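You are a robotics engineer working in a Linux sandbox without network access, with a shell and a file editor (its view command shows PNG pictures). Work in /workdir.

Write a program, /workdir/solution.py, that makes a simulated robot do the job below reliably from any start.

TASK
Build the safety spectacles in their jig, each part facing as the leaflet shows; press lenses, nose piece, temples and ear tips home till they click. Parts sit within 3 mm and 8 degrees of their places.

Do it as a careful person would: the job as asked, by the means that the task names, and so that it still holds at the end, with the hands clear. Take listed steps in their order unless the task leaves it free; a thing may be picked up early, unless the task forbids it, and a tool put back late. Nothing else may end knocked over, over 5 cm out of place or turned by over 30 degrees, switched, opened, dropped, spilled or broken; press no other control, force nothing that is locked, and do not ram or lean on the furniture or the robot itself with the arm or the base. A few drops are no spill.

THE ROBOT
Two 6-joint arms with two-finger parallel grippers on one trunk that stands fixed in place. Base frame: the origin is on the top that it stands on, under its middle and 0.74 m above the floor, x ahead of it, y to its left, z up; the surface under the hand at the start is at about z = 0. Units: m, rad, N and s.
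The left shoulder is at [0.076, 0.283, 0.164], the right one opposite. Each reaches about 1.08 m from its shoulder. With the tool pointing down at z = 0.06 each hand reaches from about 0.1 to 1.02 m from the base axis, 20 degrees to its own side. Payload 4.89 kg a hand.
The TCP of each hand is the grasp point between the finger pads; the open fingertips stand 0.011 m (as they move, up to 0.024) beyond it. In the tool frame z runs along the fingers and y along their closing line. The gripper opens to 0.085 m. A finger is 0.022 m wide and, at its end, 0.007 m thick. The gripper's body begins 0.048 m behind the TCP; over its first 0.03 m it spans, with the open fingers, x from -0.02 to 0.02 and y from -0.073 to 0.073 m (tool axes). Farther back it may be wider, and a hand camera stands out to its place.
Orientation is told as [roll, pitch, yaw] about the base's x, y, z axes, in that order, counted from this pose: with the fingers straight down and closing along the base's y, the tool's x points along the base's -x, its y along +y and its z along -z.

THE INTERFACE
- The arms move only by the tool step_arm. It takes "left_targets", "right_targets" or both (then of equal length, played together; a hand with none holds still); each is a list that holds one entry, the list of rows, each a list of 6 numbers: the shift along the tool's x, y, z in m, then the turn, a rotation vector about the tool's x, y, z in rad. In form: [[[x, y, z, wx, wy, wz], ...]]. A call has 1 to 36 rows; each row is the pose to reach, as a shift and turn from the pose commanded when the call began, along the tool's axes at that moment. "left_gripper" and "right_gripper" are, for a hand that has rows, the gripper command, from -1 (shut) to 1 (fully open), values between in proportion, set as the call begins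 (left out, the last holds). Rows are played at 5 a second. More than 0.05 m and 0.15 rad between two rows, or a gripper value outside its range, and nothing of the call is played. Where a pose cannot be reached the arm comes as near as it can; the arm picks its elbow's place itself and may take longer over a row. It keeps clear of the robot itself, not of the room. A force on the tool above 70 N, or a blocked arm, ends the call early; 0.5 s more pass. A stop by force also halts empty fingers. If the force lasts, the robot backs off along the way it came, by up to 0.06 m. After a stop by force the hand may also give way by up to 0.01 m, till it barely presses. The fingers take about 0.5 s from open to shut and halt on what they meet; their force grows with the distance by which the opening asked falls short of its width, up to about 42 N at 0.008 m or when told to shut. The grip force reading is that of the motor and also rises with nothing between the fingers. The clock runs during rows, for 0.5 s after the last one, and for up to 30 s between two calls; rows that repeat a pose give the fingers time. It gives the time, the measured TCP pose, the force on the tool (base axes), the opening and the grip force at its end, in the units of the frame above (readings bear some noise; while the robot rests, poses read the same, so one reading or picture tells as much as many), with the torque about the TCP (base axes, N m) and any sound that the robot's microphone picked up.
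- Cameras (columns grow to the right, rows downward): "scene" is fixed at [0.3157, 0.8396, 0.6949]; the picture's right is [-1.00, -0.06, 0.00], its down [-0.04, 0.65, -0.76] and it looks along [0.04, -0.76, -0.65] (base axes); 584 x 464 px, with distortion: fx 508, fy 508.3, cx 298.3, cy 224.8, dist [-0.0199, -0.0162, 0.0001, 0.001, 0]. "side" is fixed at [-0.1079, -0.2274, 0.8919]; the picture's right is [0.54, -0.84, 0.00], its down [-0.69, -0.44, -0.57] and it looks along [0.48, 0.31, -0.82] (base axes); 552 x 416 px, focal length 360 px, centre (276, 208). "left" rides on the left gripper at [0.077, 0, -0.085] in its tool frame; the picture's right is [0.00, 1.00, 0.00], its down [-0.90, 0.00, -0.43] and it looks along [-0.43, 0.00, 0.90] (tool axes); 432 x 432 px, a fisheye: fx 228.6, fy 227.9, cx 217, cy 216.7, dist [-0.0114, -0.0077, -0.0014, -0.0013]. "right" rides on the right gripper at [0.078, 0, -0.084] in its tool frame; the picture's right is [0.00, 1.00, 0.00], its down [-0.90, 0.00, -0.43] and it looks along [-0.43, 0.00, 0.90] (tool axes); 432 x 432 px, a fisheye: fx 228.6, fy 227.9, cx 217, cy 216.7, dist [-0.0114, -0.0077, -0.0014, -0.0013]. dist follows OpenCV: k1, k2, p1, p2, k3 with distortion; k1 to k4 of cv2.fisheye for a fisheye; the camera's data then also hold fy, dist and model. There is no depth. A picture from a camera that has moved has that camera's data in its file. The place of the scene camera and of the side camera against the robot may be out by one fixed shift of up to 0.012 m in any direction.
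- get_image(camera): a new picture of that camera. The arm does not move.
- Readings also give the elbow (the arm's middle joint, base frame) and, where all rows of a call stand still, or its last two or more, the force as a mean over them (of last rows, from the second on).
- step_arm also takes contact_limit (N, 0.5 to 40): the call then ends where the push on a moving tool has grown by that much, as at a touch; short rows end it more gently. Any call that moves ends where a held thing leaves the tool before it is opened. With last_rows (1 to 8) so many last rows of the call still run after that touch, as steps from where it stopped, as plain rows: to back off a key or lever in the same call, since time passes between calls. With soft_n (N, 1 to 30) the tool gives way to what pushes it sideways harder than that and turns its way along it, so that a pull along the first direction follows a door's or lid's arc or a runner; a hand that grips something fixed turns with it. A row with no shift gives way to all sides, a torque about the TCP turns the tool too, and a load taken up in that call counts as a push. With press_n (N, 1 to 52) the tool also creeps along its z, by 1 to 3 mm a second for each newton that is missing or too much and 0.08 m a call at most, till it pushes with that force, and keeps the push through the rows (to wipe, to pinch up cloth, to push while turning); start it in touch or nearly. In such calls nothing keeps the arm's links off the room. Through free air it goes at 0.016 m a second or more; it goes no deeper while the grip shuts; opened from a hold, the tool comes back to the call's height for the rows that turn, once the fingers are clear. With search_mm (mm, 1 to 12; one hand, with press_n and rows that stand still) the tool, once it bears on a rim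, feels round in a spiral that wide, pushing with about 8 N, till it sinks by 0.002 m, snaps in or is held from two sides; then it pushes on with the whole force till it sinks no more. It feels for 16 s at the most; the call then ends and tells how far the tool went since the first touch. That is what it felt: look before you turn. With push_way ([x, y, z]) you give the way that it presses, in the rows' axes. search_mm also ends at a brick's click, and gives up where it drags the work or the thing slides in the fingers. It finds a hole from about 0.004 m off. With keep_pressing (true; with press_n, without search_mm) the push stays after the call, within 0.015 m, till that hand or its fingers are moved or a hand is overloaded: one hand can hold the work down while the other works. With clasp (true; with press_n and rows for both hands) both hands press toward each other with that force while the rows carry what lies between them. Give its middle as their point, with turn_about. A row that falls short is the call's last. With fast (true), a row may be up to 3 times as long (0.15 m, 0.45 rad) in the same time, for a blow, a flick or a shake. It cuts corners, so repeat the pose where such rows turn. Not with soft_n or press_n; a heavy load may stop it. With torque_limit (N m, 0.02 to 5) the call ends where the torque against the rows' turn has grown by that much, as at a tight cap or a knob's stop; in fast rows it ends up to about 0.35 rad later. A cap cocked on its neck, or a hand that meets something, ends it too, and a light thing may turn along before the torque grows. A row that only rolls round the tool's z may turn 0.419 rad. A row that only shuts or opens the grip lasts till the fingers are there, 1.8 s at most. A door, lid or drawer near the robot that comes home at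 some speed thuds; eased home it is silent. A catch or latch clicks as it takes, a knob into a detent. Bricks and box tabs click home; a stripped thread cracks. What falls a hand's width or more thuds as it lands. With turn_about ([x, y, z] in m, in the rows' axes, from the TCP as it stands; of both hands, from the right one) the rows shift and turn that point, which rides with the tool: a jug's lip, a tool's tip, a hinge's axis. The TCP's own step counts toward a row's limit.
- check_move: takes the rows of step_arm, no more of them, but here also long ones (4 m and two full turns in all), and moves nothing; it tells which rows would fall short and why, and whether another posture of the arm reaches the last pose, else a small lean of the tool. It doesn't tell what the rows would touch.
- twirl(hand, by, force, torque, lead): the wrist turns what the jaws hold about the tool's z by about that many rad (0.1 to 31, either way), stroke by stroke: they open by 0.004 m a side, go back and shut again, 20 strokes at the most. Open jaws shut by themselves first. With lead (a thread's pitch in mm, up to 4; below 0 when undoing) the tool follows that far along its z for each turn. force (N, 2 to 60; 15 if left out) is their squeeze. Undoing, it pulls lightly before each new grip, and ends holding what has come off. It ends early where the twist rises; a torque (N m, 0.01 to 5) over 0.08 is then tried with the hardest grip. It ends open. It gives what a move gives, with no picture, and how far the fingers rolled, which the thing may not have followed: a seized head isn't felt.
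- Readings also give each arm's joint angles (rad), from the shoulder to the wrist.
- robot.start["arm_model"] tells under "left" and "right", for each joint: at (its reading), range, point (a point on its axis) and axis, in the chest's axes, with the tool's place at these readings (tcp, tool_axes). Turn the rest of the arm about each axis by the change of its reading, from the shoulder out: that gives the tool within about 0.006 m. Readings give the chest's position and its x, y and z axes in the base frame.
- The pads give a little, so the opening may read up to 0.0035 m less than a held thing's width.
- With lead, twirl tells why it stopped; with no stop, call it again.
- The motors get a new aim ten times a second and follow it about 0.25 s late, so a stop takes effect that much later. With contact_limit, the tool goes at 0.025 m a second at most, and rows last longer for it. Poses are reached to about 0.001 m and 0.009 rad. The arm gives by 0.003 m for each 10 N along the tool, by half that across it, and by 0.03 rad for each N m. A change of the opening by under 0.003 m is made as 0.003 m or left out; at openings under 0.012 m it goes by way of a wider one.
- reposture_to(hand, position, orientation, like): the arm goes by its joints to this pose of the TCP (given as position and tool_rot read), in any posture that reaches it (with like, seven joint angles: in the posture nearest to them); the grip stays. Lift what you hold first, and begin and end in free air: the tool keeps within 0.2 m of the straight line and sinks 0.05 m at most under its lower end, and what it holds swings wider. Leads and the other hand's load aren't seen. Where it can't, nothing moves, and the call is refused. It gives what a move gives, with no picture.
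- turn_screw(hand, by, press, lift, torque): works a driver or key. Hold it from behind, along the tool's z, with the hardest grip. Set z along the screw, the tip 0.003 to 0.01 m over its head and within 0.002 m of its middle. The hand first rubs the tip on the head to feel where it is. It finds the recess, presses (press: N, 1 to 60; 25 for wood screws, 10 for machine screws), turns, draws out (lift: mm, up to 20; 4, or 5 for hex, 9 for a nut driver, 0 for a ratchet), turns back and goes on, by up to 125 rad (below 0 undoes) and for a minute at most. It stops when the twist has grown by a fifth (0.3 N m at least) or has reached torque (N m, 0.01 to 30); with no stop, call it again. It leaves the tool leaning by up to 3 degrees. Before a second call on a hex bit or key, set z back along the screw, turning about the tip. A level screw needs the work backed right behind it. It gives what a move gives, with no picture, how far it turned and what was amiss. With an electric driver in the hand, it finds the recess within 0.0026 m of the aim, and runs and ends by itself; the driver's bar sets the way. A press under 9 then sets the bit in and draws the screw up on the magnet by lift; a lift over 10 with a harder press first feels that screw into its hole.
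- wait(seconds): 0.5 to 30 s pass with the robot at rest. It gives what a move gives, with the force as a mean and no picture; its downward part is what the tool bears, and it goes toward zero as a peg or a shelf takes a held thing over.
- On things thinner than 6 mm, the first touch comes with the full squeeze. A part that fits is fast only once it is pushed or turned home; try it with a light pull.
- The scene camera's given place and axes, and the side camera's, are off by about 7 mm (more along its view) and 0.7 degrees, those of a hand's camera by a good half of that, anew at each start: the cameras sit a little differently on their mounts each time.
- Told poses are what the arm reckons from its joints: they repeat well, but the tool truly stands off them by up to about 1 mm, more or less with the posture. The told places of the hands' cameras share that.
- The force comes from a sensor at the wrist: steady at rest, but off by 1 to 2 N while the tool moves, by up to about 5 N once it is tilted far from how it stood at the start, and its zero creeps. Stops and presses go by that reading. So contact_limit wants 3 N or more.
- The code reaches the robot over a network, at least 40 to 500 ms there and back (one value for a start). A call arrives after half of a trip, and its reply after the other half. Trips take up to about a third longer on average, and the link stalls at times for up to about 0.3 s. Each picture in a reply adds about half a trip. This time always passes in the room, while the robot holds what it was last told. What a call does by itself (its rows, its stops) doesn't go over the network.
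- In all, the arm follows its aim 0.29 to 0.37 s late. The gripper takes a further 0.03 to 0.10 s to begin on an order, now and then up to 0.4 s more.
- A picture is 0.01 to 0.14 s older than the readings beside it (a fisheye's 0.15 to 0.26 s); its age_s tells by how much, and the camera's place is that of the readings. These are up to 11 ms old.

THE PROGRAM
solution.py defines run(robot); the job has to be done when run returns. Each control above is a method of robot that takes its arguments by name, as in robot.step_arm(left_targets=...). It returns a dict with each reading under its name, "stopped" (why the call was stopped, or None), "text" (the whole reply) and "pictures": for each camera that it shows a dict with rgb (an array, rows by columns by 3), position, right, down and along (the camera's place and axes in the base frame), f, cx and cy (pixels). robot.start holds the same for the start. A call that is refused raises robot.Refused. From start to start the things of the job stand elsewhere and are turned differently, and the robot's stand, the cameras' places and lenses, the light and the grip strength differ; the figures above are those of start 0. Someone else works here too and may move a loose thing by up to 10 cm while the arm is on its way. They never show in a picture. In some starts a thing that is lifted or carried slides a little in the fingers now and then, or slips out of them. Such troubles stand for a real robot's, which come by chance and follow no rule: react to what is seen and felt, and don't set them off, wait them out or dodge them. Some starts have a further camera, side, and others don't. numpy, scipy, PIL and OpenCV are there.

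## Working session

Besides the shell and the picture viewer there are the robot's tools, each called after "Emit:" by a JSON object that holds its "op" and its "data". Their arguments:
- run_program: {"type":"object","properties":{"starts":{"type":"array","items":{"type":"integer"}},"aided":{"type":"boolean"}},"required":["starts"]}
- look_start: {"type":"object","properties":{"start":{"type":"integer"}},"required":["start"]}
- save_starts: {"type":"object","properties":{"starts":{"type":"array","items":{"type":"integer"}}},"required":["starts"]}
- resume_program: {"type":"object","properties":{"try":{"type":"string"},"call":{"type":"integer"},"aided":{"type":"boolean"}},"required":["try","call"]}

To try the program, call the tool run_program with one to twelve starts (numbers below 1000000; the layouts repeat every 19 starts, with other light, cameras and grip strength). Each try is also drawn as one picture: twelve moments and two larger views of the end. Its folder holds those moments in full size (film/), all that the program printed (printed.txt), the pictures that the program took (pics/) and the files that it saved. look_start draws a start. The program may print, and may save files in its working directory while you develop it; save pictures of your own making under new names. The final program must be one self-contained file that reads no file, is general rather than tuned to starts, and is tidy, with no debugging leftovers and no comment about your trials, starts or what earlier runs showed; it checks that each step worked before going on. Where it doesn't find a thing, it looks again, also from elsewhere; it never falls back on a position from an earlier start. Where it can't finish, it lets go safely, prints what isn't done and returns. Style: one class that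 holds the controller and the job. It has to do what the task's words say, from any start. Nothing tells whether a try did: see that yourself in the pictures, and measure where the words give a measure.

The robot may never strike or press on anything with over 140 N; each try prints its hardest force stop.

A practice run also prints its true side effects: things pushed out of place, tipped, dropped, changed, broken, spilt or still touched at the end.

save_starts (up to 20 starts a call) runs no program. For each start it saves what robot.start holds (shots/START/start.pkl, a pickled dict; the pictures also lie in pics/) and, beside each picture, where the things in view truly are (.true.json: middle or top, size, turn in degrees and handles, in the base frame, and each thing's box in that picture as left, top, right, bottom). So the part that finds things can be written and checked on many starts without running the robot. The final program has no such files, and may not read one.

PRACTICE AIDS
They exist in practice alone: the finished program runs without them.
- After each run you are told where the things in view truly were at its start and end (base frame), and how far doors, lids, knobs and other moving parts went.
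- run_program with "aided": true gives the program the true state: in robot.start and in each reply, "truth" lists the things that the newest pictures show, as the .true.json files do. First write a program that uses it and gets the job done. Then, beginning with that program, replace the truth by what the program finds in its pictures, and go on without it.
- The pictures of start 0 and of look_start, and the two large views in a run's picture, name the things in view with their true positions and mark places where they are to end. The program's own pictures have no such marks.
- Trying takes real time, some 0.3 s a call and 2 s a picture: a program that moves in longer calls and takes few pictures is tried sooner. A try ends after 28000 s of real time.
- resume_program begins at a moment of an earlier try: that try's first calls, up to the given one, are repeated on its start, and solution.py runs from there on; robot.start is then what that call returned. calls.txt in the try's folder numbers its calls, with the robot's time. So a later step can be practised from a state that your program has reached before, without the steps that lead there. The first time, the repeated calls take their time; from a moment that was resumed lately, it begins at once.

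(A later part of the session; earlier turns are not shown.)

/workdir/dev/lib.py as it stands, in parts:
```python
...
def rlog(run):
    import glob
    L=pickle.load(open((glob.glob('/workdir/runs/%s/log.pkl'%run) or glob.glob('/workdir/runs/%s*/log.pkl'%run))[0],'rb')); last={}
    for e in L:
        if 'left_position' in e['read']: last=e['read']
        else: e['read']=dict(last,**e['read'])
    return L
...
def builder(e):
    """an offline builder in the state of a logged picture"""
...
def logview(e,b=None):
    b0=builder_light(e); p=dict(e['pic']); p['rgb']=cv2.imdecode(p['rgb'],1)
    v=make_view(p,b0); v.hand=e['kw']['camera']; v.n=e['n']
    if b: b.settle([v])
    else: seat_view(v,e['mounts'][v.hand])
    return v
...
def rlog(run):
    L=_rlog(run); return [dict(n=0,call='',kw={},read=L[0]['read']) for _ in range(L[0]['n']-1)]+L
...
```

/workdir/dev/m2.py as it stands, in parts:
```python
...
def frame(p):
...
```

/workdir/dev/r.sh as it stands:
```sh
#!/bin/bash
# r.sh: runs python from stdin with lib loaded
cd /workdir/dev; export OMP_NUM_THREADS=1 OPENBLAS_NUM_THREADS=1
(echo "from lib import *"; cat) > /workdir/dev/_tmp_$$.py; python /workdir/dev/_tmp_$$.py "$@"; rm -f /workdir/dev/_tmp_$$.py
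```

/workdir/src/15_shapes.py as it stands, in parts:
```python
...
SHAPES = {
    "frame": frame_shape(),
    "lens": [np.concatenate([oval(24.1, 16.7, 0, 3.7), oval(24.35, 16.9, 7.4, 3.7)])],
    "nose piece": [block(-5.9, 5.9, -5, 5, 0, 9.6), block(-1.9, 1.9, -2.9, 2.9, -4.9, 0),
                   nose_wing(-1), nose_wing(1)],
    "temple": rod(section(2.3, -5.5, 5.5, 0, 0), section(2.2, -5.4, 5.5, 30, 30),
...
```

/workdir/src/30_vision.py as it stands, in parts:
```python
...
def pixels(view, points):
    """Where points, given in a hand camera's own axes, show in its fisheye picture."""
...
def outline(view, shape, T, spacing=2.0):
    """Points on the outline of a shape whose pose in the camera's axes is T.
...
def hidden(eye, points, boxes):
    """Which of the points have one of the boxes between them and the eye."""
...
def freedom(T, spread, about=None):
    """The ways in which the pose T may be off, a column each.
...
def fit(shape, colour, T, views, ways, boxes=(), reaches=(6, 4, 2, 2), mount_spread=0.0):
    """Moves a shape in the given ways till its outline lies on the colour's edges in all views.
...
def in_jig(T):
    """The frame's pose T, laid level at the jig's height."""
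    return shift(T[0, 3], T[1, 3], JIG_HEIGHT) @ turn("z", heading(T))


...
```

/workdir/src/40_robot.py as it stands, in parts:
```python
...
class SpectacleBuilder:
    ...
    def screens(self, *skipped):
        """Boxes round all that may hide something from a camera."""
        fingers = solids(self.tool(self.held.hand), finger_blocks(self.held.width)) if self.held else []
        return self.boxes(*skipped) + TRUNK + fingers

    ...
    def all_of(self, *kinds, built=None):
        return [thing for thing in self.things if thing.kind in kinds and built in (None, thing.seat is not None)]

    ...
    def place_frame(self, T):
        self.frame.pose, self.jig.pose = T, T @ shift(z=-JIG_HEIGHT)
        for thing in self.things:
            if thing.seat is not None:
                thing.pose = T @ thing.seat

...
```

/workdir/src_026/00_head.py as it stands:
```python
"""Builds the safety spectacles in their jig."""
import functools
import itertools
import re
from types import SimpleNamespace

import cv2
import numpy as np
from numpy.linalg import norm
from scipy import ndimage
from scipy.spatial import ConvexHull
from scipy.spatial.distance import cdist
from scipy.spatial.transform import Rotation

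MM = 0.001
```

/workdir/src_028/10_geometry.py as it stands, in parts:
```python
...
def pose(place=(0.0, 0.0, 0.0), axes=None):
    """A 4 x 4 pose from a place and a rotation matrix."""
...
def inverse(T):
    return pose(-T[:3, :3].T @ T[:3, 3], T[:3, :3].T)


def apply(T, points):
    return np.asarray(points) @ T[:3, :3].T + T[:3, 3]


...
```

View /workdir/v/a.png

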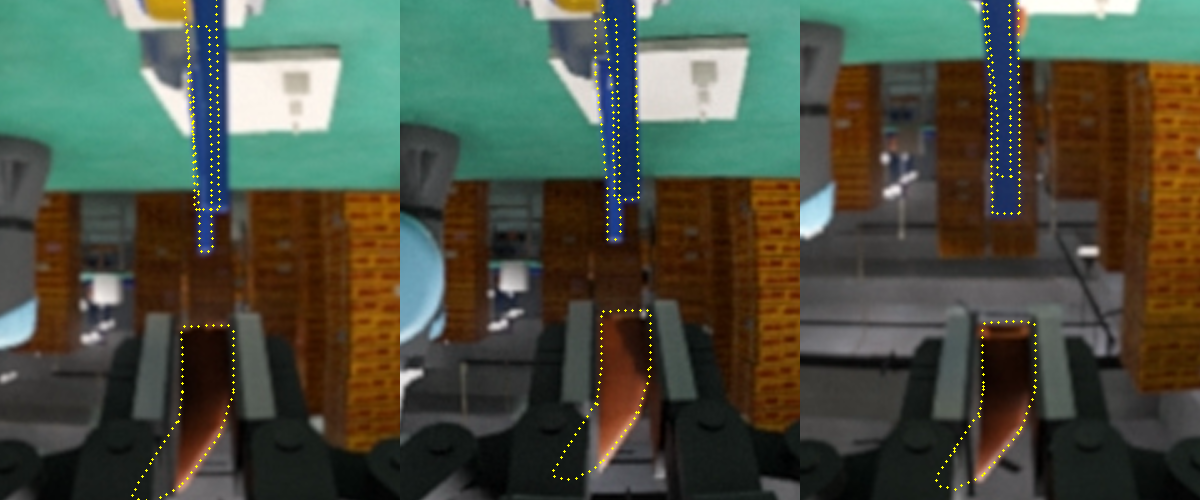

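```bash
cd /workdir/dev; ./r.sh <<'E'
L=rlog('031_start18'); b0=builder(L[970]); F0=b0.frame.pose.copy()
for n in (971,998,1120,1248,1263):
    e=L[n-1]; b=builder(e); v=logview(e,b); b.place_frame(F0); temples=b.all_of('temple',built=True); T=in_jig(F0); out=[]
    full=SHAPES["frame"] + [apply(t.seat, p) for t in temples for p in SHAPES["temple"]]
    top=apply(temples[0].seat,(0,.0025,.115))
    for name,shape,sp,ms in (('now',full,(1.5,1.5,.7,.3,.3,.7),0.),('mount',full,(1.5,1.5,.7,.3,.3,.7),[.0005,.0005,.0005,.004,.004,.004]),('lean1',full,(1.5,1.5,1.5,1,1,.7),0.),('tight',full,(.3,.3,.3,.1,.1,.15),0.)):
        f=fit(shape,'striped',T,[v],freedom(T,sp),b.screens(b.frame,b.jig,*temples),(6,4,2,2),ms); out.append('%s %s %.2f'%(name,np.round(apply(f.pose,top)*1000,1).tolist(),f.support))
    print(n,np.round(apply(T,top)*1000,1),' | '.join(out))
e=L[970]; b=builder(e); v=logview(e,b); sc=3; im=cv2.resize(v.rgb[:,:,::-1],None,fx=sc,fy=sc,interpolation=cv2.INTER_CUBIC)
for k,P in [('temple',t.pose) for t in b.all_of('temple')]+[('frame',b.frame.pose)]:
    Q=inverse(v.camera)@P; i,j,s,_=outline(v,SHAPES[k],Q,3); C=np.concatenate(SHAPES[k]); Pt=C[i]+s*(C[j]-C[i]); ok=~hidden(v.camera[:3,3],apply(P,Pt),b.screens(b.frame,b.jig,*b.all_of('temple')))
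    for p in pixels(v,apply(Q,Pt[ok])): cv2.circle(im,tuple(np.rint((p+.5)*sc-.5).astype(int)),1,(0,255,255),-1)
cv2.imwrite('../v/a.png',im[0:640,450:850])
E
```

```text
971 [309.1  65.9 148.5] now [311.7, 63.0, 149.0] 0.74 | mount [311.6, 63.7, 148.8] 0.73 | lean1 [311.8, 62.6, 150.2] 0.74 | tight [311.5, 65.8, 148.5] 0.65
998 [309.1  65.9 148.5] now [311.5, 63.3, 148.8] 0.75 | mount [311.5, 63.6, 148.8] 0.73 | lean1 [311.5, 62.0, 149.9] 0.75 | tight [311.4, 65.7, 148.5] 0.67
1120 [309.1  65.9 148.5] now [311.9, 63.5, 149.1] 0.73 | mount [311.8, 64.4, 149.0] 0.72 | lean1 [311.9, 63.4, 150.2] 0.73 | tight [311.7, 65.8, 148.5] 0.65
1248 [309.1  65.9 148.5] now [311.2, 62.4, 149.7] 0.67 | mount [311.0, 63.1, 149.4] 0.66 | lean1 [311.3, 61.7, 151.8] 0.70 | tight [311.2, 65.8, 148.6] 0.63
1263 [309.1  65.9 148.5] now [311.1, 63.1, 149.3] 0.66 | mount [311.0, 63.7, 149.2] 0.65 | lean1 [311.1, 62.5, 150.8] 0.69 | tight [311.1, 65.8, 148.5] 0.65
```

View /workdir/v/a.png

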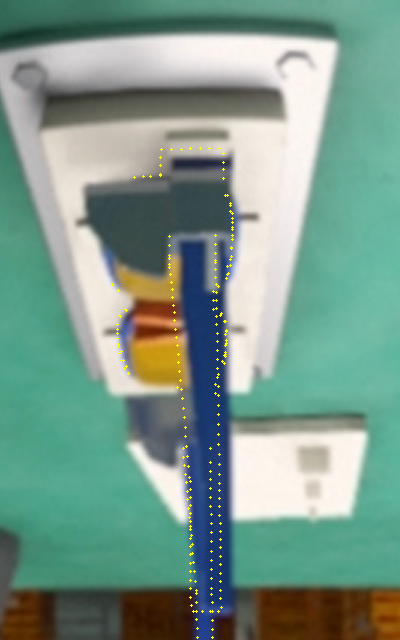

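```bash
cd /workdir; ls; wc -l src/*.py; cat dev/build.sh
```

```text
dev
pics
runs
shots
solution.py
src
src_024
src_026
src_028
start0
v
    16 src/00_head.py
    61 src/10_geometry.py
   116 src/15_shapes.py
   269 src/20_arm.py
   567 src/30_vision.py
   925 src/40_robot.py
  1954 total
#!/bin/bash
cd /workdir; cat src/*.py > solution.py; [ "$1" = final ] || cat dev/wrap.py >> solution.py; python -c "import ast;ast.parse(open('solution.py').read())"; wc -l solution.py
```

```bash
cd /workdir; cat src/00_head.py src/10_geometry.py src/15_shapes.py
```

```text
"""Builds the safety spectacles in their jig."""
import collections
import functools
import itertools
import re
from types import SimpleNamespace

import cv2
import numpy as np
from numpy.linalg import norm
from scipy import ndimage
from scipy.spatial import ConvexHull
from scipy.spatial.distance import cdist
from scipy.spatial.transform import Rotation

MM = 0.001


# ---------------------------------------------------------------- poses

def pose(place=(0.0, 0.0, 0.0), axes=None):
    """A 4 x 4 pose from a place and a rotation matrix."""
    T = np.eye(4)
    T[:3, 3] = place
    if axes is not None:
        T[:3, :3] = axes
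    return T


def shift(x=0.0, y=0.0, z=0.0):
    return pose((x, y, z))


def turn(axis, degrees):
    return pose(axes=Rotation.from_euler(axis, degrees, degrees=True).as_matrix())


def twist(step):
    """The pose of a shift and a rotation vector, given as six numbers."""
    return pose(step[:3], cv2.Rodrigues(np.array(step[3:], float))[0])


def untwist(T):
    return np.concatenate([T[:3, 3], Rotation.from_matrix(T[:3, :3]).as_rotvec()])


def nudge(T, step):
    """T shifted, and turned about its own origin, along the outer axes."""
    return pose(T[:3, 3] + step[:3], twist(step)[:3, :3] @ T[:3, :3])


def between(A, B):
    """The six numbers that nudge A onto B."""
    return untwist(pose(B[:3, 3] - A[:3, 3], B[:3, :3] @ A[:3, :3].T))


def inverse(T):
    return pose(-T[:3, :3].T @ T[:3, 3], T[:3, :3].T)


def apply(T, points):
    return np.asarray(points) @ T[:3, :3].T + T[:3, 3]


def gap(A, B):
    """Distance in m and angle in degrees between two poses."""
    step = between(A, B)
    return norm(step[:3]), np.degrees(norm(step[3:]))


def tilt(T):
    """Degrees between a pose's z axis and the vertical."""
    return np.degrees(np.arccos(np.clip(T[2, 2], -1, 1)))


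def heading(T):
    return np.degrees(np.arctan2(T[1, 0], T[0, 0]))


# ---------------------------------------------------------------- the things, as convex pieces
# All share the frame's axes: x along the frame, y toward its brow, z up. Sizes are given in mm.

def block(x0, x1, y0, y1, z0, z1):
    return np.array(list(itertools.product((x0, x1), (y0, y1), (z0, z1)))) * MM


def oval(half_x, half_y, z, fullness):
    angle = (np.arange(32) + 0.5) * np.pi / 16
    x, y = (np.sign(v) * np.abs(v) ** 0.8 for v in (np.cos(angle), np.sin(angle)))
    radius = (np.abs(x) ** fullness + np.abs(y) ** fullness) ** (-1 / fullness)
    return np.column_stack([half_x * radius * x, half_y * radius * y, np.full(32, z)]) * MM


def section(half_x, y0, y1, z0, z1, bevel=0.0):
    """A cut through a rod, from its edge at (y0, z0) to that at (y1, z1)."""
    corners = ((bevel, 0), (0, 0.15), (0, 0.85), (bevel, 1)) if bevel else ((0, 0), (0, 1))
    return MM * np.array([(side * (half_x - cut), y0 + (y1 - y0) * at, z0 + (z1 - z0) * at)
                          for side in (-1, 1) for cut, at in corners])


def rod(*sections):
    return [np.concatenate(pair) for pair in zip(sections, sections[1:])]


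def frame_shape():
    pieces = [block(-8.5, 8.5, 2.8, 15.2, 0, 5.6)]
    rim = np.stack([oval(27.8, 20.55, 0, 3.47), oval(27.8, 20.55, 5.0, 3.47),
                    oval(23.0, 15.55, 1.5, 3.65), oval(23.0, 15.55, 0, 3.65)], axis=1)
    for side in (-1, 1):
        pieces += [np.concatenate([rim[k], rim[k - 1]]) + [side * 0.033, 0, 0] for k in range(32)]
        pieces += [block(side * 61.5, side * 71.5, 1, 17, 0, 7.5), block(side * 58, side * 63, 1, 14.2, 0, 5)]
    return pieces


def nose_wing(side):
    return np.concatenate([block(side * 2.4, side * 6.2, -5, -5, 0.2, 9.6),
                           block(side * 6.3, side * 9.5, -21.7, -21.7, 0.3, 10.0)])


SHIELD_WING = ((-7.6, 0), (-30.7, 0), (-28.7, 15.7), (-19.5, 30.3), (-10.1, 34.7), (-7.6, 34.0))
SHAPES = {
    "frame": frame_shape(),
    "lens": [np.concatenate([oval(24.1, 16.7, 0, 3.7), oval(24.35, 16.9, 7.4, 3.7)])],
    "nose piece": [block(-5.9, 5.9, -5, 5, 0, 9.6), block(-1.9, 1.9, -2.9, 2.9, -4.9, 0),
                   nose_wing(-1), nose_wing(1)],
    "temple": rod(section(2.3, -5.5, 5.5, 0, 0), section(2.2, -5.4, 5.5, 30, 30),
                  section(1.85, -0.5, 5.5, 88, 88), section(1.85, -0.4, 5.5, 115, 115)),
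    "side shield": [block(-4.55, 4.55, -7.7, 7.7, 0, 24),
                    MM * np.array([(x, y, z) for x in (-1.15, 1.15) for y, z in SHIELD_WING])],
    "ear tip": rod(section(4.5, -6, 6, 0, 0, 1.5), section(4.5, -6, 6, 15, 15, 1.5),
                   section(4.1, -7.2, 2.6, 22.9, 25.9, 1.5), section(4.1, -13.9, -6.5, 33.7, 38.7, 1.5),
                   section(3.3, -18.7, -12.8, 42, 43, 1.5)),
    "holder": [block(-85, 85, -70, 70, 0, 12)] + [
        piece for y in (-34, 38) for piece in (block(-66, -54, y - 9, y + 9, 12, 30),
                                               block(-2, 2, y - 5, y + 5, 12, 30))],
    "lens rest": [block(-85, 85, -70, 70, 0, 12), block(-61, -29, 16, 46, 12, 21),
                  block(29, 61, 16, 46, 12, 21)],
    "jig": [block(-99, 99, -44, 44, 0, 8), block(-81, 81, -32, 32, 8, 26), block(-79, 79, -26, 26, 26, 31)],
}
SHAPES["leaflet"] = [block(-210, 210, 0, 40, 0, 298)]
SOCKETS = {kind: [shift(x, y, 0.012) for y in (-0.034, 0.038)] for kind, x in (("temple", -0.06), ("ear tip", 0.06))}
PATIENCE = 14
JIG_HEIGHT = 0.026
TABLE = ((-0.02, -0.58), (0.66, 0.66))
COLOURS = {"frame": "blue", "lens": "amber", "nose piece": "orange", "temple": "striped",
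           "side shield": "smoke", "ear tip": "orange", "holder": "solid", "lens rest": "solid"}
# How cool the mat, cream, bare metal and grey look at the mat's brightness and for each step brighter,
# and which of them the pieces of the fixtures show.
COOLNESS = ((-0.025, 0.03), (-0.135, 0.15), (0.0, 0.04), (0.04, 0.025))
SURFACES = {"jig": (2, 2, 1), "holder": (1, 1, 1, 1, 1), "lens rest": (3, 3, 3)}
# How each part can rest, the way in which it is built in coming first.
ON_A_SIDE = [np.eye(4), turn("y", 90), turn("y", -90)]
RESTS = {"lens": [np.eye(4), turn("x", 180), turn("x", 90), turn("x", -90)],
         "nose piece": [turn("x", 15), turn("x", 180), turn("x", -90),
                        turn("y", 90) @ turn("z", -8), turn("y", -90) @ turn("z", 8), np.eye(4)],
         "temple": ON_A_SIDE, "side shield": ON_A_SIDE, "ear tip": ON_A_SIDE}
# Coarser stand-ins, for keeping clear of things.
BULK = dict(SHAPES, frame=[block(-61, 61, -20.5, 20.5, 0, 5.5), block(-71.5, -61.5, 1, 17, 0, 7.5),
                           block(61.5, 71.5, 1, 17, 0, 7.5)],
            lens=[block(-24.3, 24.3, -11, 11, 0, 7.5), block(-21.5, 21.5, -15, 15, 0, 7.5),
                  block(-16, 16, -16.9, 16.9, 0, 7.5)])
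# Where the pads may grip: closing axis, spot, width, ideal depth of the spot behind the fingertips,
# and whether the part can be built in from that grip.
HOLDS = {"lens": [("y", (0, 0, 5.5), 33.8, 3, True), ("x", (0, 0, 5.5), 48.7, 3, True)],
         "nose piece": [("x", (0, 2.5, 7), 11.8, 2.5, True), ("y", (0, -8, 5), 26.7, 3, False),
                        ("x", (0, -19, 5), 19, 4, False)],
         "temple": [("x", (0, 2.5, 85), 3.8, 15, True), ("y", (0, 2.5, 100), 5.9, 3, True),
                    ("y", (0, 0, 17), 10.9, 3, False), ("y", (0, 1, 58), 9, 3, False)],
         "side shield": [("x", (0, 0, 14), 9.1, 5, True), ("x", (0, -20, 13), 2.3, 5, True),
                         ("y", (0, 0, 15), 15.4, 3, False), ("z", (0, 3, 12), 24, 3, False)],
         "ear tip": [("x", (0, 0, 12), 9, 5, True), ("y", (0, 0, 8), 12, 3, True),
                     ("x", (0, -6, 30), 8.2, 3, False)]}
CLOSING = {"x": turn("z", 90), "y": np.eye(4), "z": turn("x", 90)}
# How far over the table the fingertips stop by a part that lies on it: just over it, or over a shield's wing.
FLOORS = {"side shield": (0.0007, 0.0061)}
# The leaflet's steps in their order: the part and its seat in the frame's axes.
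STEPS = [(kind, shift(side * x * MM, y * MM, z * MM)) for kind, x, y, z in (
    ("lens", 33, 0, 1.5), ("nose piece", 0, 9, 5.6), ("temple", 66.5, 9, 7.5),
    ("side shield", 66.5, 9, 7.5), ("ear tip", 66.5, 11.6, 108.6)) for side in ((-1, 1) if x else (0,))]
# The height above its seat at which a part meets the rim, and that at which it waits to be pressed.
RIM = {"lens": 0.004, "nose piece": 0.005, "temple": 0.0065, "side shield": 0.115, "ear tip": 0.014}
CATCH = {"lens": 0.001, "nose piece": 0.001, "temple": 0.0012, "side shield": 0.0, "ear tip": 0.0102}
INSIDE = {"lens": 0.0033, "nose piece": 0.0044, "temple": 0.0037, "side shield": 0.106, "ear tip": 0.0126}
# Where to try for the mouth of a seat, in mm across and along the pads' closing line.
PECKS = ((0, 0), (1.4, 0), (-1.4, 0), (0, 1.2), (0, -1.2), (0, 0), (2.8, 0), (-2.8, 0),
         (1.4, 1.2), (-1.4, -1.2), (1.4, -1.2), (-1.4, 1.2), (4.2, 0), (-4.2, 0), (0, 2.4), (0, -2.4))
APPROACH = {"lens": 0.03, "nose piece": 0.035, "temple": 0.07, "side shield": 0.045, "ear tip": 0.05}
# How far a part can slide down between the pads and still be held.
SAG = {"lens": 0.0, "nose piece": 0.0, "temple": 0.025, "side shield": 0.0, "ear tip": 0.0}
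TALLEST = {"lens": 0.08, "nose piece": 0.08, "temple": 0.16, "side shield": 0.19, "ear tip": 0.2}
STANDING = ("lens", "nose piece", "side shield")
AKIN = {"amber": ("amber",), "orange": ("orange", "striped"), "striped": ("striped", "blue", "orange"),
        "smoke": ("smoke",)}
```

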